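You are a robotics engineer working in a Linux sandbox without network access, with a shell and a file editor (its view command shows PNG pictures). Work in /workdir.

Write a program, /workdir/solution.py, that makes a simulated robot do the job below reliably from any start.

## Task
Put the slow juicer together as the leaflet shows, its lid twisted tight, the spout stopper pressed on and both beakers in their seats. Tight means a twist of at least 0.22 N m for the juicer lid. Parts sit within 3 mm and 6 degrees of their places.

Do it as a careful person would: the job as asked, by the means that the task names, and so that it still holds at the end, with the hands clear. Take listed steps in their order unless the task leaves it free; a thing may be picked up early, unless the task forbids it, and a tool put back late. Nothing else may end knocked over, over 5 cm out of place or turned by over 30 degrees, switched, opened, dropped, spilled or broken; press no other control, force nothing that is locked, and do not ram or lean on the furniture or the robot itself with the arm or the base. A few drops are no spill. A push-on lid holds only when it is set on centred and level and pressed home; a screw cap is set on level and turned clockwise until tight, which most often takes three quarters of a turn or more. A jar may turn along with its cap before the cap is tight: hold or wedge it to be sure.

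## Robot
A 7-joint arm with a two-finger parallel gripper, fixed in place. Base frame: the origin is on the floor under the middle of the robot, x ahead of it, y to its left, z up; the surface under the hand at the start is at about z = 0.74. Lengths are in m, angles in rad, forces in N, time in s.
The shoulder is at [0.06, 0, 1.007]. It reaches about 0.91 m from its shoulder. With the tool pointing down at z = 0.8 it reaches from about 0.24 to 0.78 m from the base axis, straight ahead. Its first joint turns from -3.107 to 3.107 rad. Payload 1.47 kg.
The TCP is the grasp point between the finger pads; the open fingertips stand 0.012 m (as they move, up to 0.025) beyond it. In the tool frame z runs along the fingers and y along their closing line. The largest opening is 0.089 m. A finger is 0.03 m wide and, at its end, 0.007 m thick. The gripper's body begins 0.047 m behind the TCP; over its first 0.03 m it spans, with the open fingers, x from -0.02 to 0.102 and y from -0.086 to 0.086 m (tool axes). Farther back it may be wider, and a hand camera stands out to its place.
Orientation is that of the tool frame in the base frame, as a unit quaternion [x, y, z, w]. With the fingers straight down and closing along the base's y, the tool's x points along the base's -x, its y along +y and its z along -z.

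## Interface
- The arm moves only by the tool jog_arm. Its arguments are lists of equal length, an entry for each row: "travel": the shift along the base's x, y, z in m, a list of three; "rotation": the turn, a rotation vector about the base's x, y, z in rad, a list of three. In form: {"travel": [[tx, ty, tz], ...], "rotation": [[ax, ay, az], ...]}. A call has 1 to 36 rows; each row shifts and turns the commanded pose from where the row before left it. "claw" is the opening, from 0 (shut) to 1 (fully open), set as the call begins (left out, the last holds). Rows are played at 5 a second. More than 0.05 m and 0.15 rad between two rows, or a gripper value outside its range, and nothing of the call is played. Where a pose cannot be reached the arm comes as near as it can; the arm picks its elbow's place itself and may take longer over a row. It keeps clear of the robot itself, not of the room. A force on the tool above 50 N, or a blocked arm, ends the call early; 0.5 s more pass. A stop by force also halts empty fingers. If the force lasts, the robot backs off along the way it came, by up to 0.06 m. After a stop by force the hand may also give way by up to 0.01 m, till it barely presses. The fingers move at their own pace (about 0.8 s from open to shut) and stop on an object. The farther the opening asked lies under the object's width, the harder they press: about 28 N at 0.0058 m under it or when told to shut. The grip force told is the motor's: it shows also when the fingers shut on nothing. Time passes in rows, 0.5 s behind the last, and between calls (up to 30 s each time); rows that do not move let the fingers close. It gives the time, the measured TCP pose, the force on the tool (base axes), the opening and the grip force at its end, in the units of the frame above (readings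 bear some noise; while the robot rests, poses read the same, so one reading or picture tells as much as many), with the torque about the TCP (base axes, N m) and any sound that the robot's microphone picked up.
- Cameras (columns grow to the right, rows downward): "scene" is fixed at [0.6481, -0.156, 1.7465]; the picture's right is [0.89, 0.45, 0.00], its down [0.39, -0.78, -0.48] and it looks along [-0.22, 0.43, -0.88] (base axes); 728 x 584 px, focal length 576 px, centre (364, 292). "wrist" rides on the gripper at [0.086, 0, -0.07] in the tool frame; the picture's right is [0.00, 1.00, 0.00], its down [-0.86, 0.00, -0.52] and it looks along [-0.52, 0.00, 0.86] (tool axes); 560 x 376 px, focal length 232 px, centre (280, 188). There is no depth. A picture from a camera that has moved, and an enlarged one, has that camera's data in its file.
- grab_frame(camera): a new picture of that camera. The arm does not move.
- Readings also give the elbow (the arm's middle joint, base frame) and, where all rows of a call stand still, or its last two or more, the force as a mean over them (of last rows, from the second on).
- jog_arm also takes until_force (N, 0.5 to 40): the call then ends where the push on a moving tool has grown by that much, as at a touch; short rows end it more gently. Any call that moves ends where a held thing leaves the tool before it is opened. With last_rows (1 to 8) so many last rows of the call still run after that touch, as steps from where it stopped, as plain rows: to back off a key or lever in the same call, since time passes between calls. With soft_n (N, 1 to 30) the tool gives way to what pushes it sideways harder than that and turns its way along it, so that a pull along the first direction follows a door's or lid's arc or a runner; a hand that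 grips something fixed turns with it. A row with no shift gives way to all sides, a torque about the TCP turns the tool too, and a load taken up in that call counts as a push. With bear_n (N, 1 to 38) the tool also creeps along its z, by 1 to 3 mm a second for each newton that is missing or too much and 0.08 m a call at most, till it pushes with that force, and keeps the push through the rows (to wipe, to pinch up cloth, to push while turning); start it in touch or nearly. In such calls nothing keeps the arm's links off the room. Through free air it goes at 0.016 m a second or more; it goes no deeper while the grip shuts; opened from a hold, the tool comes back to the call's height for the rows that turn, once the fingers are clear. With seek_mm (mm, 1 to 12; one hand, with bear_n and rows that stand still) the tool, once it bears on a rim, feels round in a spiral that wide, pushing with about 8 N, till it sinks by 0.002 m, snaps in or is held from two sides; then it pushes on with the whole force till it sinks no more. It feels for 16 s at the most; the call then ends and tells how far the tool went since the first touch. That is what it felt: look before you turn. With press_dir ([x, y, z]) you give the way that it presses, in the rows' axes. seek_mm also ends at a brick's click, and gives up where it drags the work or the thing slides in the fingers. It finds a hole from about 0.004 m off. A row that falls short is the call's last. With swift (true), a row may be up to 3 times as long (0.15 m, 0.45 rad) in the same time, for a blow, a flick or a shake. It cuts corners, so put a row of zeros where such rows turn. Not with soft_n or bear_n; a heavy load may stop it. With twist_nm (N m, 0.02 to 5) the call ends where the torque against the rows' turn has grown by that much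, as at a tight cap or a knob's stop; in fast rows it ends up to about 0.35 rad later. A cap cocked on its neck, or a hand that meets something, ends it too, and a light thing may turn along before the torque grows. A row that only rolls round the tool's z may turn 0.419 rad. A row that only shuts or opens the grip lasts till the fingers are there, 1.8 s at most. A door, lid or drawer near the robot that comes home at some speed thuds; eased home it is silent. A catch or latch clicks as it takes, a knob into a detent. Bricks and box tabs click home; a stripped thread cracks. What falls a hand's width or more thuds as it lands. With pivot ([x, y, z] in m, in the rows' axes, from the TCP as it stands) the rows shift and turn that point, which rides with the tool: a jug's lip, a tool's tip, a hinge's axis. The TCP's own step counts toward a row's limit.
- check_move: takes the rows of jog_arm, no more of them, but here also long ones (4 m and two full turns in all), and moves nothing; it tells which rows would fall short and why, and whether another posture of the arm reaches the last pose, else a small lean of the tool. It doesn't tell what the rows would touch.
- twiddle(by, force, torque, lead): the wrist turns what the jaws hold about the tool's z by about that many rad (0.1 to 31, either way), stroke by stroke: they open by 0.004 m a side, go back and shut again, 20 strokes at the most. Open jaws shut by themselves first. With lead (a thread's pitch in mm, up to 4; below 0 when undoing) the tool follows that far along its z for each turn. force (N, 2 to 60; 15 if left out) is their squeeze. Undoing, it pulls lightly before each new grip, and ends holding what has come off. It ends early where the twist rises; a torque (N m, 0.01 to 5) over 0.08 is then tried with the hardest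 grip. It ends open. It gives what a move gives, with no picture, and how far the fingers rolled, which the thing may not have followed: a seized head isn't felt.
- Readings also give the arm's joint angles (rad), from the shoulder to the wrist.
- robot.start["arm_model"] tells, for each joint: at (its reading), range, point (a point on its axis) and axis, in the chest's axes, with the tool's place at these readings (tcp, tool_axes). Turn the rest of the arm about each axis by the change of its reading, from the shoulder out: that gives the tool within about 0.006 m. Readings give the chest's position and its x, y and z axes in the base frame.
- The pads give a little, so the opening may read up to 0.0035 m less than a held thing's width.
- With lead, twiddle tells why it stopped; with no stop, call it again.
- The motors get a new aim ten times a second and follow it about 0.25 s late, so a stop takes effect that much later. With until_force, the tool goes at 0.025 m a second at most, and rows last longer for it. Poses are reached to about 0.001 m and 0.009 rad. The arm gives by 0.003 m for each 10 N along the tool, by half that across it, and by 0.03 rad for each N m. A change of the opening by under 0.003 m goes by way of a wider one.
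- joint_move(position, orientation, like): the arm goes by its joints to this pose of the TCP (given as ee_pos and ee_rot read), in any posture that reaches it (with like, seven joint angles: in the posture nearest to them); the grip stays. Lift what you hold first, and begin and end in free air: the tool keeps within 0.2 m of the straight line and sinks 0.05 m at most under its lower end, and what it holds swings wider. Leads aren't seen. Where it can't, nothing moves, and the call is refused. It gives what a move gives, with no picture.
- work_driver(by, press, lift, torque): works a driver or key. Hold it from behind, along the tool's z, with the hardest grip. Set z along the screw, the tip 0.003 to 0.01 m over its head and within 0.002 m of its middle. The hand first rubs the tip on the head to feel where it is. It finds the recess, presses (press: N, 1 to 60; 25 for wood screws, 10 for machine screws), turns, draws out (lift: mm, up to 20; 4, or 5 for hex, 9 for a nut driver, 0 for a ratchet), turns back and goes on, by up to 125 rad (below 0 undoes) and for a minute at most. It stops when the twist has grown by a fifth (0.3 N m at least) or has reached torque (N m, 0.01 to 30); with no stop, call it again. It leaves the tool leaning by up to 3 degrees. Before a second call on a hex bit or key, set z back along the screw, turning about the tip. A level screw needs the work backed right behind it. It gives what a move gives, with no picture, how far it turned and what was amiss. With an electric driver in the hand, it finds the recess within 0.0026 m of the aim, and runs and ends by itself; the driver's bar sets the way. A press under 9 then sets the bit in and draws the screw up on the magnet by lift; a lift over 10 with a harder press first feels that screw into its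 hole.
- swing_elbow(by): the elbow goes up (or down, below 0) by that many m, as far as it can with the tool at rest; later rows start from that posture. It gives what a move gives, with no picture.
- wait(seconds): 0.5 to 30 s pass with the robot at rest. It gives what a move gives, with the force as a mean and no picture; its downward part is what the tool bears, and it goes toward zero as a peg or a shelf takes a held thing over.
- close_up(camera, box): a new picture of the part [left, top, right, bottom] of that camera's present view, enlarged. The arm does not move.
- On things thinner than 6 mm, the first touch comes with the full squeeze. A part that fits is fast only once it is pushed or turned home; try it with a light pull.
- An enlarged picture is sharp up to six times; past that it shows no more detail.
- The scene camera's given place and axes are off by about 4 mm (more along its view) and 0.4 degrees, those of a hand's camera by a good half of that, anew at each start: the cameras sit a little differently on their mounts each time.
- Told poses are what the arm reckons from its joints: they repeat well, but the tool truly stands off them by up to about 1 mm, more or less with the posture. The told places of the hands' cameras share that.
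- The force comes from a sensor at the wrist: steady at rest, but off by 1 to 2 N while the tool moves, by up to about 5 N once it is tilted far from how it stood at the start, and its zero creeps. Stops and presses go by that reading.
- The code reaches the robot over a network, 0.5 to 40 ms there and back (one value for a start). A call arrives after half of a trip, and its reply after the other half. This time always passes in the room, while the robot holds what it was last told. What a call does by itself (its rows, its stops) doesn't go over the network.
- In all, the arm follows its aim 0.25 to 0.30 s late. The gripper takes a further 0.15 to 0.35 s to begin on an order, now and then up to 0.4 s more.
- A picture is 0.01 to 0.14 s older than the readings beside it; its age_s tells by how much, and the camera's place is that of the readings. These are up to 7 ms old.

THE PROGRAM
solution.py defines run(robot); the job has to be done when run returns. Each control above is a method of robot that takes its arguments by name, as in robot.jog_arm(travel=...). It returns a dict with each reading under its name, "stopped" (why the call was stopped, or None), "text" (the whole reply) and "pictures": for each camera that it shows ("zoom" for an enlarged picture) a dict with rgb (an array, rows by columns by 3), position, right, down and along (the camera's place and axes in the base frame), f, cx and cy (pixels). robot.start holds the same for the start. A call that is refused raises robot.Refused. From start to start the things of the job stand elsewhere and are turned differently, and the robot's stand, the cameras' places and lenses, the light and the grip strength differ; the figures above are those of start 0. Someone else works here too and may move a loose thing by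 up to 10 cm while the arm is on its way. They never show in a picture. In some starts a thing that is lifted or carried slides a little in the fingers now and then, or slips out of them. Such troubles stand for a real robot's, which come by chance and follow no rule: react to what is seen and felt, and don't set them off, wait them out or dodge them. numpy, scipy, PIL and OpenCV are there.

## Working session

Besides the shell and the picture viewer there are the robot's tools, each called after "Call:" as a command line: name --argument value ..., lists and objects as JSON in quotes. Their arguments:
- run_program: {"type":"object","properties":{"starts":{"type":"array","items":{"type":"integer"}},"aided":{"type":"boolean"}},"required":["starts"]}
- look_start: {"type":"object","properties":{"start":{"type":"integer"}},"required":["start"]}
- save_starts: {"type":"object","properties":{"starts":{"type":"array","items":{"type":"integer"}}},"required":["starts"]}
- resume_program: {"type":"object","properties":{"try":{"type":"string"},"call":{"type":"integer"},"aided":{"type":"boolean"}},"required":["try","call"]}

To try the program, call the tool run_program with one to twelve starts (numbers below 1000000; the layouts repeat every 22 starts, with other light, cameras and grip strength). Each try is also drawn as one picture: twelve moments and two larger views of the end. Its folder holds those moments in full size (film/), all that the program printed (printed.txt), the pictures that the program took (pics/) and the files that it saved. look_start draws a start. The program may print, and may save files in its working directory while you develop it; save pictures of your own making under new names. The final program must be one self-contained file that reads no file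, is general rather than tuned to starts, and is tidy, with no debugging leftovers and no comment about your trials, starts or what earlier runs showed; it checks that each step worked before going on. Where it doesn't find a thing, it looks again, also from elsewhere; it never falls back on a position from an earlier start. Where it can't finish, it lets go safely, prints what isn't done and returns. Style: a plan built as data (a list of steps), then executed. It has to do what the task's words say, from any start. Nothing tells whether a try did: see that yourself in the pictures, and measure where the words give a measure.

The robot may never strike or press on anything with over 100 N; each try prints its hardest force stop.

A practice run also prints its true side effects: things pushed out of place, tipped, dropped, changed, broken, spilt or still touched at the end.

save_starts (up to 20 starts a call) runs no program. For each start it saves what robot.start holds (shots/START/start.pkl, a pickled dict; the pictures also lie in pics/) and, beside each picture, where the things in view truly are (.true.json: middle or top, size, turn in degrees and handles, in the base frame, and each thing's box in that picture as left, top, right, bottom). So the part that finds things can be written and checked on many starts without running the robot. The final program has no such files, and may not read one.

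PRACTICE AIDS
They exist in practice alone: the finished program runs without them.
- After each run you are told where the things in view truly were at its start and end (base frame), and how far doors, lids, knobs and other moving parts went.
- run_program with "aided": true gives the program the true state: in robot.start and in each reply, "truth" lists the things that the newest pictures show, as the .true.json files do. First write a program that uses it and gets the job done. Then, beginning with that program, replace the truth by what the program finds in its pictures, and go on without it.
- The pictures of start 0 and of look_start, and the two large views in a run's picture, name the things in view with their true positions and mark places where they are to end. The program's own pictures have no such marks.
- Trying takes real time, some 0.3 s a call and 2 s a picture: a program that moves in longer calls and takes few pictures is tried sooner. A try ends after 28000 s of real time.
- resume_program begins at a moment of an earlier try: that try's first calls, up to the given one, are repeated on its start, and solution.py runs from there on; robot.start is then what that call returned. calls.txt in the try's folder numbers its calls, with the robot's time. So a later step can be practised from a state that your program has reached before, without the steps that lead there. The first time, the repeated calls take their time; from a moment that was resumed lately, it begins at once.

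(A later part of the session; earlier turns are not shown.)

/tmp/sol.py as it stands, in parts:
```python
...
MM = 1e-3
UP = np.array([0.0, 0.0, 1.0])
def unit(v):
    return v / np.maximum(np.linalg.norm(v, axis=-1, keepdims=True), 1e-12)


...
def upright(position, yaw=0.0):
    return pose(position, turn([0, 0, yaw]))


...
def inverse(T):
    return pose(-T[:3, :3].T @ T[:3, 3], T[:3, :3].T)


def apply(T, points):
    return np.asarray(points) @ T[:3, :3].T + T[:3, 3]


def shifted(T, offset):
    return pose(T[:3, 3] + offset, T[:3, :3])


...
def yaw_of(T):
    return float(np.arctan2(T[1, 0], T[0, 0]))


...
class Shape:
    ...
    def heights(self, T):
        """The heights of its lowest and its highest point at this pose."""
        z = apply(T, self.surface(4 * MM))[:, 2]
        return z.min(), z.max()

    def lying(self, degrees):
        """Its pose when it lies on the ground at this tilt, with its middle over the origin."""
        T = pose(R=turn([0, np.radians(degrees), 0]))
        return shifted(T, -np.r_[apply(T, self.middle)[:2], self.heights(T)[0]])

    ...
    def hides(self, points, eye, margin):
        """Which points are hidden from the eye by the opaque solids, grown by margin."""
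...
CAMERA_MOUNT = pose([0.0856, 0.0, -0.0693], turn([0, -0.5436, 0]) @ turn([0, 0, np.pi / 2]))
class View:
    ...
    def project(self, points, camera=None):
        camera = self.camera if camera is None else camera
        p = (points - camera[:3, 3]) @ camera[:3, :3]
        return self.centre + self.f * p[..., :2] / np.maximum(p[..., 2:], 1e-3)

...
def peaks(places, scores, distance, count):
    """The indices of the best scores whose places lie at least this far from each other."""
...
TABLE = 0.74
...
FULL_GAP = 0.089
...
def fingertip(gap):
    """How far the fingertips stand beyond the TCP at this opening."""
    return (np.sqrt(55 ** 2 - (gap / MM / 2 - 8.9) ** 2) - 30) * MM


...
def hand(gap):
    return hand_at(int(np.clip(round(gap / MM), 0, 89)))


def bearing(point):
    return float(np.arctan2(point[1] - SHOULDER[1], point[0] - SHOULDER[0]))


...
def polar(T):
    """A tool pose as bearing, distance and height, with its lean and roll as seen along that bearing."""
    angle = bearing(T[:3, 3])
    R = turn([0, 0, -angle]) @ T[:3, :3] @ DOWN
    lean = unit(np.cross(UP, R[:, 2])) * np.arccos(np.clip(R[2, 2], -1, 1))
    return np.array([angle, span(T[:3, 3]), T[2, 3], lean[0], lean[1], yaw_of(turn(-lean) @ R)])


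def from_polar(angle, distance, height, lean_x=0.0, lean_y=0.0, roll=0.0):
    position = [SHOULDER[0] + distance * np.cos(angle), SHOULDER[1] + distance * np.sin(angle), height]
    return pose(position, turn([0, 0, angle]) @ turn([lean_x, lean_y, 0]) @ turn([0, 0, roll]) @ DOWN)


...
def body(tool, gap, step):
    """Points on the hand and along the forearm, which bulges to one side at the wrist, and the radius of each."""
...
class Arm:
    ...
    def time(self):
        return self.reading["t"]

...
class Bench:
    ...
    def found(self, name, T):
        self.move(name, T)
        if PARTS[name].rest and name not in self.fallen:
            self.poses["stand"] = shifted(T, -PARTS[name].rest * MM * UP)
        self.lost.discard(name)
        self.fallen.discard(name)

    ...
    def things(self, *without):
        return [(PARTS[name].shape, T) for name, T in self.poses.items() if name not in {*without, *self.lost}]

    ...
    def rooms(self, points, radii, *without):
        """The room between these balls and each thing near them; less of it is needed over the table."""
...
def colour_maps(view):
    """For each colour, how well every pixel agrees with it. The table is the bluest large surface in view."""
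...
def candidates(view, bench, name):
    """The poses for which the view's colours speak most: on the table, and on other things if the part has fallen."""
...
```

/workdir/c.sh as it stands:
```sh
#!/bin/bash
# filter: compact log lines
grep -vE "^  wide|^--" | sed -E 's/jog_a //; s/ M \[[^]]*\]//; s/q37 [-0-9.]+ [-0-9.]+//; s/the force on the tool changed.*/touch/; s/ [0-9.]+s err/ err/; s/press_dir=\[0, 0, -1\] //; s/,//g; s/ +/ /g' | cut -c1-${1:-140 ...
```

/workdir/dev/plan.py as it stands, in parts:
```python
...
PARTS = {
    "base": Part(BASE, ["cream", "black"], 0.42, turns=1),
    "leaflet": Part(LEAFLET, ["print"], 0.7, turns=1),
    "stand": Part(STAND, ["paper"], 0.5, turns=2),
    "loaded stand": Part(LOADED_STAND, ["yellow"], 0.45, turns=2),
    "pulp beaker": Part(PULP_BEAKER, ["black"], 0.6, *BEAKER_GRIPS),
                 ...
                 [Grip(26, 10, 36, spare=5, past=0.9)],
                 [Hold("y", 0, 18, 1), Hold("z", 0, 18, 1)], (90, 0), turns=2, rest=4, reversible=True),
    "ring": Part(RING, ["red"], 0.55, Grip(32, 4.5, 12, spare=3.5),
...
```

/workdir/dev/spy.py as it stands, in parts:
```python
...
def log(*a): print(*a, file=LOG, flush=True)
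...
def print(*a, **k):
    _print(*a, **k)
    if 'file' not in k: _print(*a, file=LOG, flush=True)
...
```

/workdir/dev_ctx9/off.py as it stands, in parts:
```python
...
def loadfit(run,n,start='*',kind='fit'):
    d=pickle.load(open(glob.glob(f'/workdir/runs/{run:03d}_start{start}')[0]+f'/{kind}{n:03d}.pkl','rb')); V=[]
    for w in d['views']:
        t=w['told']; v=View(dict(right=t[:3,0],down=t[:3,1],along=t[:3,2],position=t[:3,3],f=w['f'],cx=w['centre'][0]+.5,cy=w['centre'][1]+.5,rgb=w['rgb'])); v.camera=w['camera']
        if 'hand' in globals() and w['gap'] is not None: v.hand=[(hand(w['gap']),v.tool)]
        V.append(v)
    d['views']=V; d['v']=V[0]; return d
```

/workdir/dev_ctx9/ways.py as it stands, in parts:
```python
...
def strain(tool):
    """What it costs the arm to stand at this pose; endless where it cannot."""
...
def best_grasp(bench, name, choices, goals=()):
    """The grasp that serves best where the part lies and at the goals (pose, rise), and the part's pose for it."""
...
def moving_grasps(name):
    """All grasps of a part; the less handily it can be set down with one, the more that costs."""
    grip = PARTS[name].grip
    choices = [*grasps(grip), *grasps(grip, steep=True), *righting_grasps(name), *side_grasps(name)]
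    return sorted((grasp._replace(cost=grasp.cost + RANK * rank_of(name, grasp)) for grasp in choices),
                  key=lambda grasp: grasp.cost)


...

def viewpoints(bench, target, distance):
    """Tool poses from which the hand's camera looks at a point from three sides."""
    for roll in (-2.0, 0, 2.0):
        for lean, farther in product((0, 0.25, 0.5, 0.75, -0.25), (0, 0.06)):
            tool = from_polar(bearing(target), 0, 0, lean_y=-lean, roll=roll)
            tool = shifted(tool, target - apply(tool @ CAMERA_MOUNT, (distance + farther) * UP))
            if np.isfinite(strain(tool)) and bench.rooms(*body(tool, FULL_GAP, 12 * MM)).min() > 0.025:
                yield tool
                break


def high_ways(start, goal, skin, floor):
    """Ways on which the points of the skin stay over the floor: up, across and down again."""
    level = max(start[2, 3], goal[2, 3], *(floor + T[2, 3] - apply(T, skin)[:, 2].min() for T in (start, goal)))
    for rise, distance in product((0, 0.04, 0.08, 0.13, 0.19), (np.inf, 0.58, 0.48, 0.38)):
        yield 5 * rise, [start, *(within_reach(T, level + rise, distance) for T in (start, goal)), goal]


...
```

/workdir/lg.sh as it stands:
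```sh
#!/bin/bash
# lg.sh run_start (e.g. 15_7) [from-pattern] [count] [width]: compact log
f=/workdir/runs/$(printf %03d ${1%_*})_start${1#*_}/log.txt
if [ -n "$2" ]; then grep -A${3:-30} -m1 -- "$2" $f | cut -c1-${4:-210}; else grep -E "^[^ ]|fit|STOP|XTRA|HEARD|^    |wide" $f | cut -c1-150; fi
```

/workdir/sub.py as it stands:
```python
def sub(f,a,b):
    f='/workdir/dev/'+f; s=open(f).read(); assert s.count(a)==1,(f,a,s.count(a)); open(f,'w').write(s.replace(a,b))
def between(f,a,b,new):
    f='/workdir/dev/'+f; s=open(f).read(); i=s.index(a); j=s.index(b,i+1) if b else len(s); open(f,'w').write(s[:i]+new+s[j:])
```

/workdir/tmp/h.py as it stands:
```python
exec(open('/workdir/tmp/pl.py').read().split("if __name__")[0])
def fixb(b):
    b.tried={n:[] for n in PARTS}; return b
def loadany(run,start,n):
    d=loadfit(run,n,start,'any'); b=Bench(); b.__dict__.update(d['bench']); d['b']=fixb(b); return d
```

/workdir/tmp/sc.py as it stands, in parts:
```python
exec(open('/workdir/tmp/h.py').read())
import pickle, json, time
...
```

```bash
cd /workdir; grep -h "review" runs/026_*/log.txt | awk '{print}' | sort | uniq -c | sort -k1nr | head -30; ./lg.sh 26_69 "== 9" 700 250 | ./c.sh 150 | grep -vE "swing|loaded|#[0-9]+ t=[0-9.]+ n=[0-9]+ (claw=1.00 )?\[[^]]*\] F [^]]*\] gap [0-9.]+ 0.[0-9] $" | cut -c1-150 | head -120
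```

```text
      2     review bowl 0.10
      1     review juice beaker 0.29
== 9 set in gate call 192 324.3 647
 #193 t=328.9 n=17 claw=0.43 [416.1 198.7 892.4] F [0.0 0.0 0.0] gap 38.0 0.0 
 fit87 gate 1.00 d [0.7 -1.6 -0.0] [0.0 0.0 -0.3] at [419.5 200.6 4.0] err [0.5 -0.4 -0.0] tilt 0/0.0 yaw -29.0/60.2
 #197 t=334.0 n=4 until_force=8 [417.3 198.0 822.1] F [0.2 -0.3 -0.3] gap 38.0 0.0 
 fit88 gate 0.99 d [-0.1 0.1 -0.0] [0.0 0.0 0.1] at [419.4 200.6 4.0] err [0.4 -0.4 -0.0] tilt 0/0.0 yaw -29.0/60.3
 #202 t=337.9 n=6 until_force=5 [417.1 198.9 793.2] F [0.1 0.1 -0.2] gap 38.0 0.1 
 #203 t=339.3 n=1 claw=0.00 [417.1 199.0 793.4] F [0.1 -0.1 0.0] gap 25.8 27.6 
 #204 t=340.4 n=3 [417.3 198.6 827.8] F [0.2 0.0 -0.5] gap 25.8 27.3 
 #205 t=344.5 n=24 [345.0 403.6 888.2] F [0.4 0.3 1.3] gap 0.0 22.2 STOP row 15: the held thing left the tool; the command 
set in gate: stopped in row 15: the held thing left the tool
 #206 t=345.9 n=1 claw=0.43 [344.6 403.3 886.7] F [0.2 0.0 -0.3] gap 38.0 0.0 
 any089 gate merit 1.55 at [358. 374. 2.] tilt 90.0 err [ 1. -0.1 0. ] true tilt 90
 #220 t=405.9 n=36 claw=0.40 [355.0 357.1 906.0] F [0.3 0.0 -0.3] gap 36.5 0.0 
 #221 t=407.0 n=3 claw=0.40 [357.3 355.4 894.1] F [-0.2 0.3 -0.2] gap 36.5 0.2 
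 fit90 gate 0.83 d [0.0 0.4 0.3] [-0.0 -0.0 0.0] at [358.6 391.5 2.0] err [1.4 -0.5 -0.0] tilt 90/90.0 yaw -1.0/179.2
 #225 t=413.6 n=5 until_force=8 [357.2 332.9 804.6] F [-0.1 -0.2 -0.4] gap 36.5 0.0 
 fit91 gate 0.99 d [-0.1 0.5 -0.1] [-0.0 -0.0 0.0] at [358.8 391.9 2.1] err [1.5 -0.1 0.1] tilt 90/90.0 yaw -1.0/179.2
 #230 t=418.2 n=9 until_force=5 [358.2 355.5 770.7] F [0.0 0.2 0.0] gap 36.5 0.0 
 #231 t=419.5 n=1 claw=0.00 [358.2 355.5 770.7] F [-0.1 0.2 -0.2] gap 25.8 27.2 
 #232 t=420.7 n=3 [357.7 355.5 805.8] F [0.1 0.0 0.2] gap 25.8 28.3 
 #233 t=431.4 n=36 [262.3 535.0 824.8] F [-0.2 0.2 -0.3] gap 25.8 27.9 
 #234 t=436.6 n=21 [152.3 634.3 840.6] F [0.0 -0.2 -0.1] gap 0.0 20.6 STOP row 21: the held thing left the tool; the command 
set in gate: stopped in row 21: the held thing left the tool
 #235 t=438.0 n=1 claw=0.40 [152.4 634.3 839.7] F [-0.1 -0.1 -0.1] gap 36.1 0.0 
 any092 gate merit 1.54 at [149. 688. 13.] tilt 90.0 err [ 0.9 -0.8 0. ] true tilt 90
 #251 t=496.3 n=30 claw=0.52 [140.7 688.0 893.7] F [0.2 0.2 -0.5] gap 45.6 0.0 
 fit93 gate 0.97 d [-0.8 -0.0 -0.7] [-0.0 0.3 -0.0] at [147.2 706.8 13.0] err [0.1 -0.1 -0.0] tilt 90/90.0 yaw -96.0/3.0
 #255 t=502.6 n=5 until_force=8 [129.5 687.1 801.9] F [0.0 -0.1 0.1] gap 45.6 0.1 
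 fit94 gate 0.98 d [-0.9 -0.1 -0.3] [-0.0 0.5 -0.0] at [147.1 706.4 12.9] err [0.1 -0.5 -0.1] tilt 90/90.0 yaw -96.0/3.2
 #261 t=507.6 n=5 until_force=5 [139.4 688.4 775.7] F [-0.1 0.1 0.1] gap 46.0 0.0 
 #262 t=509.0 n=1 claw=0.00 [139.4 688.5 775.7] F [-0.2 0.0 0.1] gap 36.1 27.3 
 #263 t=510.1 n=3 [139.7 688.1 809.8] F [-0.1 -0.3 -0.3] gap 36.1 27.8 
 #264 t=520.2 n=36 [137.1 633.3 812.1] F [-0.1 -0.3 -0.4] gap 36.1 27.9 
 #265 t=522.7 n=6 [161.2 636.8 842.3] F [0.1 0.0 0.0] gap 36.1 27.4 
 fit95 gate 0.95 d [-2.0 0.1 0.1] [0.0 -0.0 -0.2] at [179.1 623.8 79.7] err [2.3 -0.6 -1.2] tilt 91/89.8 yaw -158.0/-157.9
 fit96 gate 0.96 d [-2.0 0.1 0.1] [0.5 -0.1 -0.2] at [179.1 623.8 79.9] err [2.3 -0.6 -1.2] tilt 91/90.3 yaw -158.0/-157.4
 #269 t=528.2 n=4 until_force=8 [161.4 637.2 787.6] F [-0.1 0.0 0.1] gap 36.1 28.4 
 #270 t=530.5 n=10 until_force=4 [160.3 637.4 772.8] F [-0.1 -0.4 0.5] gap 36.1 28.0 STOP row 9: touch
 #271 t=531.6 n=1 claw=0.52 [161.2 637.1 772.6] F [0.1 0.2 0.0] gap 46.0 0.1 
 any097 gate merit 1.45 at [166. 638. 2.] tilt 90.0 err [ 0.7 -0.8 0. ] true tilt 90
 #287 t=586.3 n=15 claw=0.40 [172.8 621.1 893.7] F [-0.5 0.4 0.1] gap 35.7 0.1 
 fit98 gate 1.00 d [-0.0 0.2 0.7] [0.0 0.0 -0.0] at [159.2 654.3 2.0] err [1.2 -1.3 0.0] tilt 90/90.0 yaw -157.0/-157.4
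 #291 t=592.9 n=5 until_force=8 [180.8 600.3 805.3] F [0.0 0.1 -0.3] gap 35.7 0.0 
 fit99 gate 0.99 d [-0.0 0.1 1.0] [0.0 0.0 -0.0] at [159.3 654.0 2.0] err [1.2 -1.6 0.0] tilt 90/90.0 yaw -157.0/-157.5
 #297 t=598.6 n=9 until_force=5 [171.8 621.5 770.6] F [0.0 0.3 -0.1] gap 35.7 0.1 
 #298 t=599.7 n=1 claw=0.00 [171.9 621.5 770.7] F [0.1 0.3 0.1] gap 25.8 28.1 
 #299 t=601.0 n=3 [171.6 621.2 805.5] F [0.1 0.6 -0.2] gap 25.8 27.9 
 #300 t=608.0 n=20 [153.3 633.7 840.4] F [0.1 0.1 -0.1] gap 25.8 28.2 
 fit100 gate 1.00 d [-0.1 -0.1 1.0] [0.0 -0.0 -0.2] at [186.7 647.4 70.5] err [0.1 -0.5 -1.4] tilt 90/89.9 yaw 113.0/-175.8
 fit101 gate 1.00 d [-0.1 -0.0 0.9] [0.2 -0.0 -0.3] at [186.7 647.5 70.6] err [0.1 -0.5 -1.4] tilt 90/89.8 yaw 113.0/151.0
 #304 t=613.9 n=4 until_force=8 [153.3 634.1 786.6] F [0.0 0.4 -0.1] gap 25.8 27.6 
 #306 t=617.1 n=10 until_force=4 [153.2 634.1 770.7] F [0.2 0.2 0.3] gap 25.8 27.8 STOP row 9: touch
 #307 t=618.3 n=1 claw=0.40 [153.3 634.0 770.7] F [0.0 0.2 -0.1] gap 35.7 0.1 
 any102 gate merit 1.59 at [171. 641. 2.] tilt 90.0 err [ 1.3 -0.5 0. ] true tilt 90
 #323 t=661.7 n=8 claw=0.40 [152.7 633.8 893.6] F [0.1 0.2 -0.2] gap 35.7 0.0 
 fit103 gate 0.84 d [0.0 0.2 1.0] [0.2 -0.0 -0.0] at [186.9 648.1 2.0] err [0.4 -1.1 -0.0] tilt 90/90.0 yaw 114.0/-66.5
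 #327 t=668.4 n=5 until_force=8 [126.9 622.5 800.7] F [0.1 0.1 -0.1] gap 35.7 0.0 
 fit104 gate 0.98 d [-0.0 0.4 0.1] [0.1 -0.0 -0.0] at [187.9 648.3 2.0] err [1.4 -0.9 0.0] tilt 90/90.0 yaw 114.0/-66.4
 #332 t=672.7 n=8 until_force=5 [152.3 634.2 770.4] F [0.0 0.4 0.0] gap 35.7 0.0 
 #333 t=673.8 n=1 claw=0.00 [152.1 634.1 770.1] F [-0.1 0.2 0.0] gap 25.8 28.0 
 #334 t=674.9 n=3 [152.2 634.0 805.4] F [0.0 0.4 -0.2] gap 25.8 27.9 
 #335 t=684.5 n=36 [171.5 605.4 824.4] F [0.1 0.6 -0.3] gap 25.8 27.7 
 #336 t=687.8 n=14 [185.6 626.4 839.0] F [-0.1 0.5 -0.3] gap 25.8 28.3 
 fit105 gate 0.91 d [0.9 0.2 -0.9] [-0.0 0.1 -0.2] at [159.8 651.8 72.7] err [1.7 -0.8 0.6] tilt 90/90.1 yaw -134.0/81.2
 fit106 gate 0.96 d [1.0 0.1 -1.0] [-0.6 0.5 -0.5] at [159.9 651.5 72.5] err [1.8 -1.1 0.6] tilt 90/89.7 yaw -134.0/-91.0
 #340 t=693.0 n=4 until_force=8 [184.4 626.5 785.2] F [0.1 0.2 -0.2] gap 25.8 27.9 
 #342 t=696.4 n=10 until_force=4 [185.3 627.3 769.9] F [0.2 -0.2 0.5] gap 25.8 27.8 STOP row 10: touch
 #343 t=698.1 n=1 claw=0.40 [184.7 626.2 769.8] F [0.0 0.3 -0.2] gap 36.1 0.1 
 any107 gate merit 1.46 at [171. 640. 2.] tilt 90.0 err [0.8 0.3 0. ] true tilt 90
 #359 t=747.9 n=36 claw=0.40 [185.8 627.3 893.3] F [0.5 0.3 -0.6] gap 35.7 0.1 
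 fit108 gate 0.83 d [0.0 -0.0 1.2] [0.1 0.0 -0.0] at [158.7 652.0 2.0] err [1.6 -0.5 -0.0] tilt 90/90.0 yaw -134.0/-134.1
 #363 t=754.6 n=5 until_force=8 [204.2 607.9 801.2] F [0.0 0.3 -0.4] gap 35.7 0.1 
 fit109 gate 0.99 d [-0.1 0.0 0.2] [0.1 0.0 -0.0] at [158.0 652.8 2.1] err [0.9 0.2 0.1] tilt 90/90.0 yaw -134.0/-134.2
 #368 t=758.9 n=9 until_force=5 [185.2 627.0 770.8] F [-0.3 -0.1 -0.3] gap 35.7 0.1 
 #369 t=760.1 n=1 claw=0.00 [185.1 627.0 770.9] F [-0.2 0.2 -0.1] gap 25.8 28.1 
 #370 t=761.2 n=3 [185.1 625.8 805.5] F [0.0 0.5 -0.5] gap 25.8 27.9 
 #371 t=770.8 n=36 [693.3 67.9 859.8] F [-0.4 0.4 -0.3] gap 25.8 27.2 
 #372 t=773.1 n=5 [724.8 16.0 839.7] F [-0.2 0.3 0.1] gap 25.8 27.8 
 fit110 gate 0.51 d [-1.2 -0.0 0.3] [0.0 0.0 -0.0] at [741.0 51.1 70.5] err [1.0 -0.5 0.6] tilt 94/89.7 yaw 158.0/-150.6
 fit111 gate 0.97 d [-2.1 -0.0 -0.3] [0.3 3.6 -0.1] at [740.8 50.6 69.3] err [0.9 -0.9 0.4] tilt 94/86.2 yaw 158.0/-111.9
 #376 t=779.1 n=4 until_force=8 [725.8 15.3 788.4] F [-0.1 0.4 -0.1] gap 25.8 27.9 
 #377 t=781.7 n=10 until_force=4 [726.9 14.7 770.7] F [-0.3 0.4 0.6] gap 25.8 28.2 STOP row 10: touch
 #378 t=783.1 n=1 claw=0.40 [725.9 15.0 770.7] F [-0.1 0.4 -0.3] gap 36.1 0.0 
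 any112 gate merit 1.46 at [735. 34. 2.] tilt 90.0 err [ 0.5 -0.1 0. ] true tilt 90
 #392 t=829.5 n=35 claw=0.40 [726.5 16.9 893.9] F [-0.1 0.5 -0.3] gap 36.5 0.1 
 fit113 gate 0.83 d [0.0 0.2 1.3] [0.2 0.0 -0.0] at [741.0 49.4 2.0] err [0.2 -1.3 -0.0] tilt 90/90.0 yaw 158.0/157.9
 #396 t=836.2 n=5 until_force=8 [716.4 -9.2 801.0] F [-0.1 0.1 -0.3] gap 36.5 0.0 
 fit114 gate 0.97 d [-0.0 0.6 0.3] [0.2 0.0 -0.0] at [741.7 50.1 2.0] err [0.9 -0.5 0.0] tilt 90/90.0 yaw 158.0/157.9
 #401 t=840.4 n=8 until_force=5 [726.8 16.7 769.5] F [0.0 0.5 -0.1] gap 36.5 0.0 
 #402 t=841.7 n=1 claw=0.00 [726.8 16.7 769.4] F [0.2 0.4 -0.2] gap 25.8 28.1 
 #403 t=842.9 n=3 [726.1 16.5 804.4] F [0.2 0.4 -0.6] gap 25.8 27.6 
 #404 t=845.8 n=6 [733.4 14.2 840.2] F [-0.2 0.4 0.1] gap 25.8 28.2 
 fit115 gate 0.95 d [-0.2 -0.0 -0.4] [0.0 -0.0 0.1] at [734.3 50.5 72.7] err [1.2 -0.5 -0.3] tilt 90/89.8 yaw 180.0/-24.9
 fit116 gate 0.95 d [-0.1 -0.0 -0.4] [0.1 -0.2 0.1] at [734.3 50.5 72.7] err [1.2 -0.5 -0.3] tilt 90/90.0 yaw 180.0/-0.2
 #407 t=850.1 n=4 until_force=8 [733.5 14.1 785.5] F [0.0 0.6 -0.4] gap 25.8 28.1 
 #408 t=852.5 n=10 until_force=4 [733.7 14.1 769.4] F [-0.3 0.3 0.0] gap 25.8 27.7 STOP row 9: touch
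 #409 t=854.2 n=1 claw=0.40 [733.8 14.1 769.5] F [0.1 0.6 -0.5] gap 36.1 0.1 
 any117 gate merit 1.51 at [734. 33. 2.] tilt 90.0 err [-0. -0.2 0. ] true tilt 90
 #424 t=900.5 n=32 claw=0.40 [733.1 13.8 894.6] F [-0.4 -0.1 0.2] gap 36.1 0.3 
 fit118 gate 0.84 d [0.0 0.4 0.5] [-0.1 -0.0 0.0] at [734.5 50.2 2.0] err [0.4 -0.8 -0.0] tilt 90/90.0 yaw 180.0/179.7
 #428 t=907.3 n=5 until_force=8 [733.1 -14.2 800.9] F [0.0 0.2 -0.4] gap 36.1 0.1 
 fit119 gate 0.99 d [-0.1 0.6 0.1] [-0.1 -0.0 0.0] at [734.7 50.6 2.1] err [0.6 -0.4 0.1] tilt 90/90.0 yaw 180.0/179.7
 #433 t=911.7 n=9 until_force=5 [733.7 13.8 770.2] F [0.1 0.2 -0.5] gap 36.1 0.1 
 #434 t=912.9 n=1 claw=0.00 [733.7 13.8 770.4] F [0.1 0.5 -0.1] gap 25.8 27.7 
 #435 t=914.2 n=3 [733.2 13.9 804.9] F [0.2 0.2 -0.5] gap 25.8 28.0 
 #436 t=918.5 n=11 [719.7 20.6 840.7] F [0.0 0.2 -0.3] gap 25.8 28.0 
 fit120 gate 0.99 d [-0.1 0.0 -0.2] [-0.0 0.0 -0.0] at [746.5 46.2 72.0] err [0.8 -1.6 0.0] tilt 90/90.0 yaw 135.0/125.8
 fit121 gate 0.98 d [-0.0 0.0 -0.3] [-0.0 0.1 -0.0] at [746.4 46.1 72.0] err [0.7 -1.6 0.0] tilt 90/90.0 yaw 135.0/142.5
 #439 t=922.9 n=4 until_force=8 [719.9 20.5 784.9] F [0.0 0.4 -0.3] gap 25.8 28.0 
 #440 t=925.0 n=10 until_force=4 [720.4 20.8 770.4] F [0.0 0.2 -0.2] gap 25.8 27.5 STOP row 8: touch
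 #441 t=926.2 n=1 claw=0.40 [720.3 20.8 770.5] F [0.2 0.3 -0.5] gap 36.1 0.1 
 any122 gate merit 1.38 at [735. 34. 2.] tilt 90.0 err [ 0.9 -1. 0. ] true tilt 90
 #456 t=975.6 n=36 claw=0.40 [720.5 21.9 892.9] F [0.5 0.4 -0.5] gap 36.5 0.1 
 #457 t=976.6 n=2 claw=0.40 [720.5 20.6 893.6] F [0.0 0.0 -0.4] gap 36.5 0.1 
 fit123 gate 0.84 d [0.0 -0.5 0.9] [-0.1 0.0 -0.0] at [746.6 46.4 2.0] err [-0.1 -1.3 -0.0] tilt 90/90.0 yaw 135.0/-44.9
 #461 t=983.3 n=5 until_force=8 [701.5 0.6 800.9] F [0.0 0.5 -0.3] gap 36.5 0.1 
 fit124 gate 0.98 d [0.0 -0.0 0.5] [-0.1 0.0 -0.0] at [747.2 46.4 2.0] err [0.5 -1.4 -0.0] tilt 90/90.0 yaw 135.0/-45.0
 #466 t=987.8 n=9 until_force=5 [720.5 21.3 770.5] F [0.2 0.3 -0.6] gap 36.5 0.1 
 #467 t=989.2 n=1 claw=0.00 [719.9 20.5 770.5] F [0.0 0.2 -0.4] gap 25.8 27.4 
 #468 t=990.3 n=3 [720.2 21.2 806.3] F [0.0 0.4 -0.5] gap 25.8 27.7 
```

```bash
cd /workdir; ./lg.sh 26_70 "== 8" 130 250 | grep -vE "swing" | sed -E 's/jog_a //; s/ F \[.*gap/ gap/; s/q37 [-0-9.]+ [-0-9.]+//; s/,//g; s/ +/ /g' | cut -c1-130 | head -75; ls runs/026_start70 | grep -E "wide|scene|any" | tr '\n' ' '
```

```text
== 8 press on stopper call 156 254.6 508
 #157 t=261.3 n=13 claw=0.37 [602.5 394.9 889.4] gap 32.8 0.0 
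 fit76 stopper 0.88 d [0.3 -1.7 -0.0] [0.0 0.0 0.0] at [603.1 392.4 -0.0] 0.2s err [0.4 0.4 -0.0] tilt 0/0.0
 #161 t=267.1 n=5 until_force=8 [602.2 393.6 799.2] gap 32.8 0.0 
 fit77 stopper 0.90 d [-0.1 -0.2 -0.0] [0.0 0.0 0.0] at [603.0 392.2 -0.0] 0.2s err [0.3 0.2 -0.0] tilt 0/0.0
 #165 t=269.4 n=1 [602.9 393.1 790.9] gap 32.8 0.1 
 #166 t=271.1 n=6 until_force=5 [602.8 393.2 770.6] gap 32.8 0.1 
 #167 t=272.5 n=1 claw=0.00 [602.8 393.1 770.5] gap 20.4 28.0 
 #168 t=273.7 n=3 [602.2 392.3 804.6] gap 20.4 28.3 
 #169 t=276.9 n=16 [634.8 298.0 811.7] gap 0.0 22.6 STOP row 8: the held thing left the tool; the commande 
press on stopper: stopped in row 8: the held thing left the tool
 #170 t=278.2 n=1 claw=0.37 [634.0 298.9 811.8] gap 32.8 0.1 
 #171 t=282.8 n=19 [545.2 253.3 1160.5] gap 32.8 0.1 
 wide173
 #174 t=288.4 n=15 claw=1.00 [590.9 435.3 906.8] gap 88.8 0.0 
 #177 t=294.1 n=20 claw=1.00 [636.4 278.0 886.8] gap 88.8 0.1 
 #181 t=300.4 n=17 claw=1.00 [653.6 307.4 885.7] gap 88.8 0.0 
 #184 t=305.7 n=18 claw=1.00 [619.1 310.4 886.3] gap 88.8 0.1 
 any078 stopper nothing at [635. 297. 780.]
 #188 t=319.5 n=36 claw=1.00 [529.3 298.1 1012.2] gap 88.8 0.1 
 #189 t=320.5 n=2 claw=1.00 [525.6 297.0 1012.5] gap 88.8 0.1 
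 #192 t=325.8 n=18 claw=1.00 [538.3 330.0 1012.1] gap 88.8 0.1 
 #195 t=331.2 n=19 claw=1.00 [504.8 328.0 1011.1] gap 88.8 0.1 
 any079 stopper merit 0.14 at [518. 324. 174.] tilt 1.6 8s err [-33.7 -75.6 163.5] true tilt 90
 #198 t=345.0 n=22 [425.3 340.9 1159.4] gap 88.8 0.0 
 wide200
 #201 t=352.1 n=24 claw=1.00 [530.2 374.7 979.8] gap 88.8 0.1 
 #204 t=357.4 n=18 claw=1.00 [539.7 406.8 979.2] gap 88.8 0.1 
 #208 t=363.8 n=19 claw=1.00 [506.2 402.2 979.5] gap 88.8 0.1 
 any080 stopper nothing at [525. 393. 874.]
 #212 t=378.4 n=36 claw=1.00 [517.7 366.1 1026.0] gap 88.8 0.1 
 #213 t=379.1 n=1 claw=1.00 [517.9 366.1 1026.1] gap 88.8 0.0 
 #216 t=384.2 n=17 claw=1.00 [527.9 398.1 1026.7] gap 88.8 0.0 
 #219 t=389.5 n=18 claw=1.00 [494.4 393.2 1026.4] gap 88.8 0.0 
 any081 stopper nothing at [513. 384. 920.]
 #222 t=400.4 n=26 [499.2 137.4 1160.0] gap 88.8 0.1 
 wide224
 #225 t=408.4 n=26 claw=1.00 [443.8 35.6 920.7] gap 88.8 0.1 
 #228 t=413.7 n=18 claw=1.00 [470.3 57.6 920.3] gap 88.8 0.2 
 #231 t=418.9 n=18 claw=1.00 [438.1 71.9 920.4] gap 88.8 0.1 
 any082 stopper merit 0.00 at [439. 66. 51.] tilt 104.8 9s err [-112.9 -333.5 40.4] true tilt 90
 #234 t=432.9 n=20 [226.2 429.5 1160.2] gap 88.8 0.0 
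 wide237
 #238 t=442.4 n=28 claw=1.00 [324.0 324.0 907.7] gap 88.8 0.1 
 #241 t=448.4 n=21 claw=1.00 [307.8 383.9 856.5] gap 88.8 0.1 
 #244 t=454.2 n=20 claw=1.00 [276.0 369.9 856.7] gap 88.8 0.1 
 any083 stopper nothing at [297. 366. 750.]
 #247 t=465.4 n=29 [309.0 231.5 1160.0] gap 88.8 0.0 
 wide250
 #251 t=474.7 n=30 claw=1.00 [435.3 47.4 920.2] gap 88.8 0.0 
 #254 t=479.7 n=17 claw=1.00 [461.3 70.9 920.8] gap 88.8 0.1 
 #257 t=485.0 n=18 claw=1.00 [428.8 83.6 920.7] gap 88.8 0.0 
 any084 stopper merit 0.00 at [440. 64. 48.] tilt 59.5 9s err [-112.2 -335.6 37. ] true tilt 90
 #260 t=501.0 n=34 claw=1.00 [426.1 57.9 916.4] gap 88.8 0.0 
 #264 t=507.2 n=18 claw=1.00 [451.1 82.8 916.5] gap 88.8 0.1 
 #267 t=512.3 n=17 claw=1.00 [419.2 94.7 917.0] gap 88.8 0.1 
 any085 stopper merit 0.00 at [437. 70. 47.] tilt 113.7 14s err [-114.7 -330.3 36. ] true tilt 90
 #270 t=528.1 n=28 claw=1.00 [327.1 320.0 919.6] gap 88.8 0.0 
 #274 t=534.9 n=20 claw=1.00 [310.5 381.2 868.2] gap 88.8 0.1 
 #277 t=540.8 n=20 claw=1.00 [278.7 367.1 868.3] gap 88.8 0.1 
 any086 stopper nothing at [300. 363. 762.]
 #280 t=554.0 n=36 [607.2 -54.5 1159.8] gap 88.8 0.1 
 wide282
 #283 t=560.9 n=21 claw=1.00 [565.8 422.1 914.9] gap 88.8 0.0 
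 #287 t=568.5 n=23 [43.7 550.1 1160.3] gap 88.8 0.0 
 wide289
 #290 t=574.2 n=17 [569.1 278.4 1160.1] gap 88.8 0.0 
 wide292
 #293 t=582.8 n=29 claw=1.00 [447.3 40.8 918.3] gap 88.8 0.0 
 #296 t=588.1 n=18 claw=1.00 [473.1 63.8 918.6] gap 88.8 0.1 
 #299 t=593.1 n=17 claw=1.00 [440.7 78.2 919.2] gap 88.8 0.0 
 any087 stopper merit 0.00 at [438. 66. 55.] tilt 119.3 8s err [-113.7 -333.9 43.9] true tilt 90
 #302 t=607.2 n=22 [372.3 489.4 1160.5] gap 88.8 0.0 
 wide304
 #305 t=614.9 n=26 claw=1.00 [519.7 404.4 979.5] gap 88.8 0.0 
any078.pkl any079.pkl any080.pkl any081.pkl any082.pkl any083.pkl any084.pkl any085.pkl any086.pkl any087.pkl any088.pkl any089.pkl any090.pkl any091.pkl any092.pkl any093.pkl any094.pkl any095.pkl any096.pkl any097.pkl any098.pkl any099.pkl any100.pkl any101.pkl any102.pkl any103.pkl any104.pkl any105.pkl any106.pkl any107.pkl any108.pkl any109.pkl any110.pkl any111.pkl any112.pkl any113.pkl any114.pkl any115.pkl any116.pkl any117.pkl scene003.jpg scene053.jpg scene057.jpg scene082.jpg scene086.jpg scene106.jpg scene110.jpg scene130.jpg scene134.jpg scene158.jpg scene162.jpg wide006.pkl wide009.pkl wide028.pkl wide044.pkl wide050.pkl wide173.pkl wide200.pkl wide224.pkl wide237.pkl wide250.pkl wide282.pkl wide289.pkl wide292.pkl wide304.pkl wide317.pkl wide353.pkl wide377.pkl wide384.pkl wide387.pkl wide417.pkl wide424.pkl wide427.pkl wide430.pkl wide447.pkl wide482.pkl wide504.pkl wide508.pkl wide521.pkl wide551.pkl wide558.pkl wide561.pkl wide564.pkl wide581.pkl wide616.pkl wide639.pkl wide643.pkl wide656.pkl wide687.pkl wide694.pkl wide697.pkl wide700.pkl 
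```

```bash
cd /workdir; cat > tmp/w.py <<'E'
exec(open('/workdir/tmp/h.py').read())
import sys
ims=[]
P=np.array([.552,.4,.751])
for n in (173,200,224,282,292,304):
    d=loadfit(26,n,70,'wide'); v=d['views'][0]
    im=np.ascontiguousarray(v.rgb[...,::-1].astype(np.uint8)); u=v.project(P)
    cv2.circle(im,(int(u[0]),int(u[1])),14,(255,0,255),1); cv2.putText(im,str(n),(4,16),0,.5,(0,255,255)); ims.append(im)
cv2.imwrite('/workdir/tmp/o.png',np.vstack([np.hstack(ims[:3]),np.hstack(ims[3:])]))
E
python tmp/w.py; ls runs/026_start70/film
```

```text
00_0s.png
01_60s.png
02_105s.png
03_158s.png
04_212s.png
05_320s.png
06_528s.png
07_660s.png
08_825s.png
09_1027s.png
10_1275s.png
11_1517s.png
```

View /workdir/tmp/o.png

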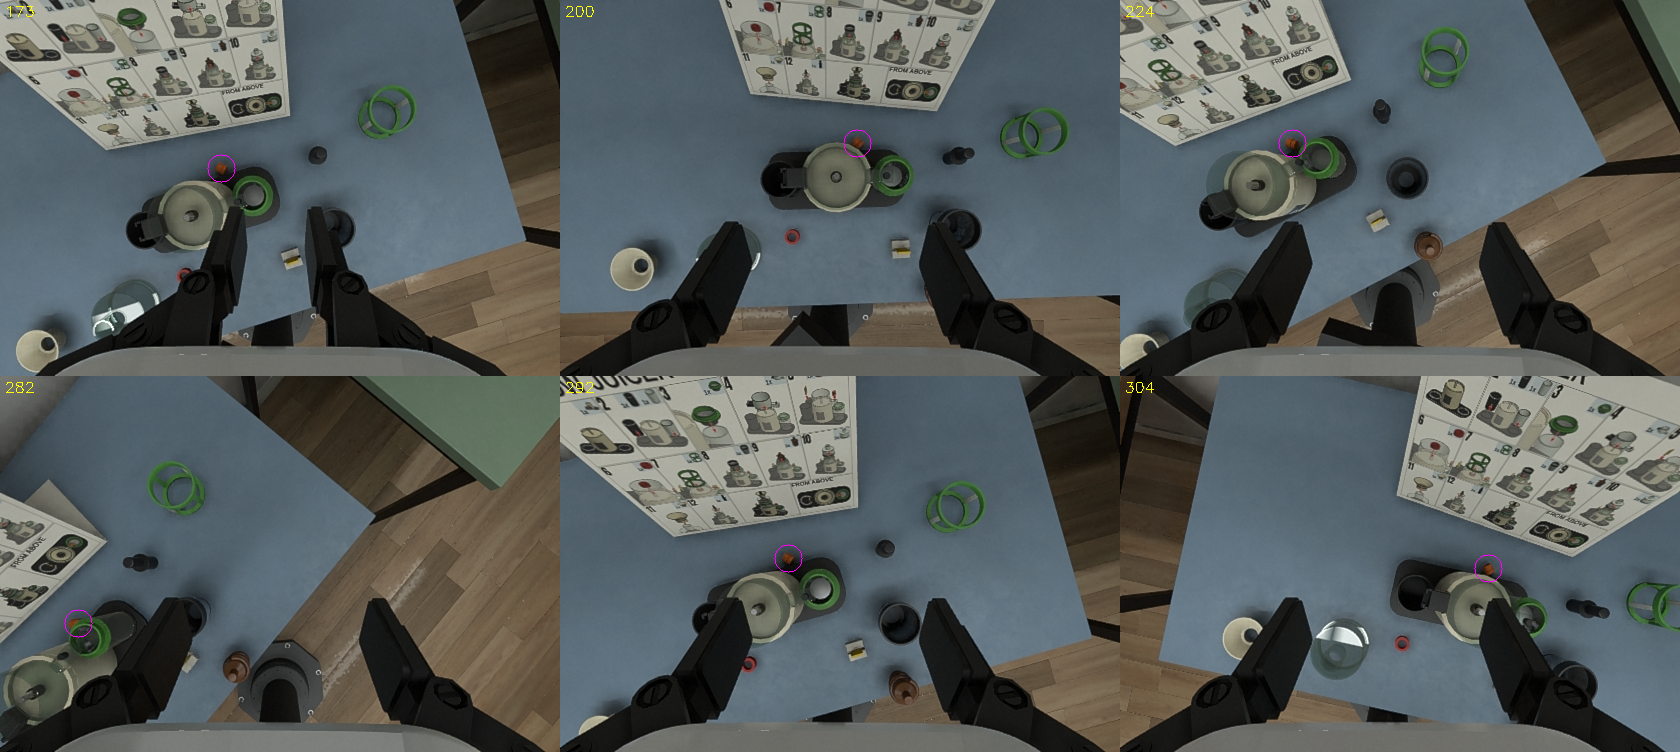

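```bash
cd /workdir; cat > tmp/w2.py <<'E'
exec(open('/workdir/tmp/h.py').read())
P=np.array([.552,.4,.751]); b=loadany(26,70,78)['b']
for n in (173,200,224,292,304):
    d=loadfit(26,n,70,'wide'); v=d['views'][0]; u=v.project(P)
    logs = np.log(cv2.GaussianBlur(v.rgb, (0, 0), 0.7) + 6)
    marks = np.dstack([logs.mean(2), logs[..., 0] - logs[..., 1], logs[..., 2] - logs[..., 1]])
    blueness = cv2.blur(marks[..., 2] - marks[..., 1], (5, 5)); blue = np.float32(blueness > np.percentile(blueness, 92) - 0.08)[..., None]
    marks -= np.median(marks[blue[..., 0] > 0], 0); marks -= cv2.blur(marks * blue, (121, 121)) / (cv2.blur(blue, (121, 121))[..., None] + 0.02)
    x,y=u.round().astype(int); m=colour_maps(v)
    print(n,v.rgb[y-2:y+3,x-2:x+3].mean((0,1)).round(),marks[y-2:y+3,x-2:x+3].mean((0,1)).round(2),marks[y-2:y+3,x-2:x+3].std((0,1)).round(2),{k:round(float(m[k][y-2:y+3,x-2:x+3].mean()),2) for k in('orange','brown','red')},[ (c[:3,3]*1e3).round().tolist() for c in candidates(v,b,'stopper')])
E
python tmp/w2.py; sed -n 1,40p tmp/pl.py | head -40; cat tmp/hu.py
```

```text
173 [100.  50.  18.] [-0.57  0.8  -0.9 ] [0.13 0.03 0.1 ] {'orange': 0.77, 'brown': 0.01, 'red': 0.0} [[552.0, 402.0, 760.0]]
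200 [97. 48. 19.] [-0.5   0.8  -0.86] [0.12 0.04 0.09] {'orange': 0.84, 'brown': 0.03, 'red': 0.0} [[552.0, 402.0, 760.0], [535.0, 394.0, 874.0], [516.0, 393.0, 920.0]]
224 [92. 47. 17.] [-0.76  0.81 -0.98] [0.32 0.05 0.15] {'orange': 0.6, 'brown': 0.01, 'red': 0.0} [[552.0, 405.0, 760.0], [443.0, 61.0, 815.0]]
292 [101.  51.  18.] [-0.54  0.8  -0.92] [0.1  0.03 0.08] {'orange': 0.78, 'brown': 0.01, 'red': 0.0} [[552.0, 402.0, 760.0], [461.0, 66.0, 813.0]]
304 [110.  56.  22.] [-0.43  0.79 -0.84] [0.11 0.03 0.07] {'orange': 0.88, 'brown': 0.02, 'red': 0.0} [[552.0, 399.0, 760.0], [511.0, 433.0, 874.0]]
import os,time; os.environ['MODS']='geom vision parts plan arm bench hunt ways job'
exec(open('/workdir/dev/off.py').read())
TRUE = {'juicer base':'base','juice beaker':'juice beaker','pulp beaker':'pulp beaker','juice sieve':'sieve','juicer bowl':'bowl','pulp gate':'gate','sealing ring':'ring','wiper cage':'cage','strainer basket':'basket','juicer auger':'auger','feed hopper':'hopper','food pusher':'pusher','spout stopper':'stopper','juicer lid':'lid','small drying stand':'stand','slow juicer leaflet':'leaflet'}
def truth(s):
    P={}
    for cam in ('scene','wrist'):
        for e in json.load(open(f'shots/{s}/pics/000_{cam}.true.json'))['things']:
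            if e['name'] in TRUE: P[TRUE[e['name']]]=upright(list(e['centre'][:2]) + [e['foot_top_z'][0]], np.radians(e['yaw'] + 90 * (e['name'] in ('pulp gate', 'small drying stand'))))
    return P
if __name__=='__main__':
  for s in map(int,sys.argv[1:]):
    b=Bench(); b.poses=truth(s); print('start',s,'missing',set(PARTS)-set(b.poses),'base',round(span(b.poses['base'][:3,3]),2)); out=[]; t=time.time()
    for st in PLAN:
        if st.carrier is None: continue
        c=b.poses[st.carrier]; seat=upright(apply(c,np.array([st.seat[0],0,st.seat[1]])*MM),yaw_of(c))
        if st.part in b.poses:
            cost,g,T=best_grasp(b,st.part,seat,st.entry*MM+5*MM)
            out.append(f"{st.part[:7]}@{span(b.poses[st.part][:3,3]):.2f}:"+(f"{np.degrees(g.tilt):.0f}/{cost:.1f}" if g else 'NONE'))
        b.poses[st.part]=seat; b.carriers[st.part]=st.carrier
    print('  ',' '.join(out),f'{time.time()-t:.0f}s')
import os,time; os.environ['MODS']='geom vision parts plan arm bench hunt ways job'
exec(open('/workdir/tmp/pl.py').read().split("if __name__")[0].replace("os.environ['MODS']='geom vision parts plan arm bench hunt ways job'",""))
res={n:[] for n in PARTS}; tt={n:0 for n in PARTS}
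for s in map(int,sys.argv[1:]):
    st=pickle.load(open(f'shots/{s}/start.pkl','rb')); P=truth(s)
    for cam in ('scene','wrist'):
        v=View(st['pictures'][cam]); M=colour_maps(v)
        if cam=='wrist': v.hand=[(hand(.089),v.tool)]
        seen={TRUE.get(e['name']) for e in json.load(open(f'shots/{s}/pics/000_{cam}.true.json'))['things']}
        b=Bench(); b.poses={k:P[k] for k in ('leaflet','base') if k in P}
        for n in [k for k in PARTS if k not in ('stand','leaflet')]:
            if n not in seen: continue
            t=time.time(); c,step=candidates(v,M,Bench() if n in ('leaflet',) else b,n,4); tt[n]+=time.time()-t
            d=[np.linalg.norm((T-P[n])[:2,3]) for _,T in c]; ok=[i for i,x in enumerate(d) if x<max(.02,1.5*step)]
            i=ok[0] if ok else -1
            dy=wrap((yaw_of(c[i][1])-yaw_of(P[n]))*2)/2 if ok and PARTS[n].turns<24 else 0
            res[n].append((cam,s,i,c[i][0] if ok else 0,d[i] if ok else 0,dy,max([x[0] for k,x in enumerate(c) if k not in ok] or [0])))
for n,r in [(k,r) for k,r in res.items() if r]:
    for cam in ('scene','wrist'):
        q=[x for x in r if x[0]==cam]; g=[x for x in q if x[2]>=0]
        print(f'{n:13}{cam}',''.join(str(x[2]) if x[2]>=0 else '-' for x in q).ljust(21),'score',np.percentile([x[3] for x in g],[0,20,50]) if g else '','wrong',np.percentile([x[6] for x in q],[50,100]),'err',round(max([x[4] for x in g] or [0])*1e3),'yaw',round(np.degrees(max([abs(x[5]) for x in g] or [0]))),f'{tt[n]/len(r):.2f}s')
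```

```bash
cd /workdir; cat tmp/why.py; cat > tmp/e1.py <<'E'
from sub import *
between('ways.py', 'def viewpoints(', 'def high_ways(', '''def viewpoints(bench, target, distance):
    """Tool poses from which the hand's camera looks at a point from three sides, with nothing in between if it can."""
    tools, eyes, costs = [], [], []
    for roll, lean, farther in product(range(-2, 3), (0, 0.25, 0.5, 0.75, -0.25), (0, 0.06, 0.12, 0.18)):
        tool = from_polar(bearing(target), 0, 0, lean_y=-lean, roll=roll)
        tool = shifted(tool, target - apply(tool @ CAMERA_MOUNT, (distance + farther) * UP))
        if np.isfinite(strain(tool)) and bench.rooms(*body(tool, FULL_GAP, 12 * MM)).min() > 0.025:
            eye = apply(tool, CAMERA_MOUNT[:3, 3])
            hidden = any(shape.hides(apply(inverse(T), [target]), apply(inverse(T), eye), 0)[0]
                         for shape, T in bench.things())
            tools.append(tool)
            eyes.append(unit(eye - target))
            costs.append(abs(lean) + 4 * farther + 0.3 * (roll % 2) + 2 * hidden)
    return [tools[i] for i in sorted(peaks(np.array(eyes), -np.array(costs), 0.45, 3))]


''')
sub('plan.py', '(90, 0), turns=2, rest=4', '(0, 90), turns=2, rest=4')
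E
cat sub.py; PYTHONPATH=. python tmp/e1.py; cat > tmp/w3.py <<'E'
exec(open('/workdir/tmp/h.py').read())
d=loadany(26,70,78); b=d['b']; print(d['truth'].get('stopper'))
P=np.array([.552,.402,.76]); t=time.time()
for T in viewpoints(b,P,0.2): print(polar(T).round(2), (apply(T,CAMERA_MOUNT[:3,3])-P).round(3))
print(time.time()-t)
sh=PARTS['stopper'].shape
for yaw in range(0,180,20):
    b.found('stopper',upright((.552,.4,TABLE),np.radians(yaw))@sh.lying(90)); t=time.time()
    g,T=best_grasp(b,'stopper',moving_grasps('stopper')); print(yaw,g and (round(g.cost,1),polar(T@g.pose).round(2)),round(time.time()-t,1))
E
python tmp/w3.py
```

```text
exec(open('/workdir/tmp/h.py').read())
import collections
def case(r,s,n):
    d=loadany(r,s,n); b=d['b']; name=d['name']; b.found(name,d['T2']); return b,name
if __name__=='__main__':
  for a in sys.argv[1:]:
    r,s,n=map(int,a.split('_')); b,name=case(r,s,n); why=collections.Counter()
    for g in moving_grasps(name):
        for T in turnings(name,b.poses[name]):
            tool=T@g.pose
            if tool[2,2]>=-0.3: continue
            if hand(g.opening).heights(tool)[0]<=TABLE: why['table']+=1; continue
            if not np.isfinite(max(strain(tool),strain(shifted(tool,LIFT*UP)))): why['strain']+=1; continue
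            pts,rad=body(tool,g.opening,5*MM)
            hit=[o for o in b.poses if o!=name and (PARTS[o].shape.distance(apply(inverse(b.poses[o]),pts))-rad).min()<1*MM]
            why[str(hit)+f' rank{rank_of(name,g)} w{g.width*1e3:.0f}'+(' low' if (pts[:,2]-rad).min()<TABLE+.5*MM else '')]+=1
    print(a,name,(b.middle(name)*1e3).round(),'axis',b.poses[name][:3,2].round(2),'base',b.poses['base'][:2,3].round(3),np.degrees(yaw_of(b.poses['base'])).round(),dict(why))
def sub(f,a,b):
    f='/workdir/dev/'+f; s=open(f).read(); assert s.count(a)==1,(f,a,s.count(a)); open(f,'w').write(s.replace(a,b))
def between(f,a,b,new):
    f='/workdir/dev/'+f; s=open(f).read(); i=s.index(a); j=s.index(b,i+1) if b else len(s); open(f,'w').write(s[:i]+new+s[j:])
{'name': 'spout stopper', 'centre': [0.552, 0.4, 0.751], 'size': [0.021, 0.021, 0.02], 'yaw': -1.0, 'tilt': 90, 'foot_top_z': [0.739, 0.762]}
[ 0.56  0.61  0.96  0.    0.   -1.88] [ 0.04 -0.16  0.27]
[0.69 0.65 0.86 0.   0.   0.  ] [0.08 0.07 0.17]
[0.81 0.61 0.96 0.   0.   1.88] [-0.15  0.07  0.27]
0.14675521850585938
0 None 3.0
20 None 2.2
40 None 2.2
60 None 2.4
80 None 3.0
100 None 2.5
120 None 2.1
140 None 2.1
160 None 2.5
```

```bash
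cd /workdir; cat > tmp/w4.py <<'E'
exec(open('/workdir/tmp/h.py').read())
import collections
d=loadany(26,70,78); b=d['b']; name='stopper'
print({k:(v[:2,3].round(3),np.degrees(yaw_of(v)).round()) for k,v in b.poses.items() if k in('base','leaflet')})
P=np.array([.552,.4,.743])
for gap in (0,0.031):
  out=[]
  for lx,ly,roll in product(np.arange(-.8,.81,.1),np.arange(-.8,.81,.1),np.arange(-3,3.1,.25)):
    T=from_polar(bearing(P),0,0,lx,ly,roll); T=shifted(T,P-apply(T,[0,0,fingertip(gap)])); T=shifted(T,max(0,.742-hand(gap).heights(T)[0])*UP)
    if np.isfinite(strain(T)):
        r=b.rooms(*body(T,gap,8*MM),name,'table').min()
        if r>-0.003: out.append((round(r*1e3,1),round(lx,1),round(ly,1),roll))
  print(gap,len(out),sorted(out)[::-1][:12])
E
python tmp/w4.py
```

```text
{'leaflet': (array([0.68, 0.55]), np.float64(-52.0)), 'base': (array([0.46, 0.38]), np.float64(-46.0))}
0 100 [(np.float64(4.6), np.float64(0.3), np.float64(0.2), np.float64(-1.25)), (np.float64(4.1), np.float64(0.4), np.float64(0.2), np.float64(-1.25)), (np.float64(3.8), np.float64(0.3), np.float64(0.2), np.float64(1.75)), (np.float64(3.4), np.float64(0.2), np.float64(0.2), np.float64(-1.25)), (np.float64(3.0), np.float64(0.4), np.float64(0.2), np.float64(1.75)), (np.float64(3.0), np.float64(0.3), np.float64(0.2), np.float64(-1.0)), (np.float64(2.0), np.float64(0.4), np.float64(0.2), np.float64(-2.0)), (np.float64(1.8), np.float64(0.4), np.float64(0.2), np.float64(1.25)), (np.float64(1.4), np.float64(0.5), np.float64(0.2), np.float64(1.75)), (np.float64(1.4), np.float64(0.5), np.float64(0.2), np.float64(-0.5)), (np.float64(1.2), np.float64(0.3), np.float64(0.2), np.float64(-1.5)), (np.float64(1.1), np.float64(0.5), np.float64(0.2), np.float64(-1.25))]
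0.031 49 [(np.float64(3.6), np.float64(0.6), np.float64(0.2), np.float64(-2.25)), (np.float64(3.0), np.float64(0.3), np.float64(0.2), np.float64(0.25)), (np.float64(2.8), np.float64(0.6), np.float64(0.2), np.float64(1.0)), (np.float64(2.7), np.float64(0.2), np.float64(0.2), np.float64(0.25)), (np.float64(2.5), np.float64(0.5), np.float64(0.2), np.float64(0.25)), (np.float64(2.5), np.float64(0.4), np.float64(0.2), np.float64(0.25)), (np.float64(1.0), np.float64(0.6), np.float64(0.2), np.float64(0.5)), (np.float64(0.6), np.float64(0.6), np.float64(0.2), np.float64(0.25)), (np.float64(0.0), np.float64(0.5), np.float64(0.2), np.float64(0.5)), (np.float64(-0.2), np.float64(0.1), np.float64(0.2), np.float64(0.25)), (np.float64(-0.5), np.float64(0.6), np.float64(0.2), np.float64(0.75)), (np.float64(-0.6), np.float64(0.8), np.float64(0.1), np.float64(0.75))]
```

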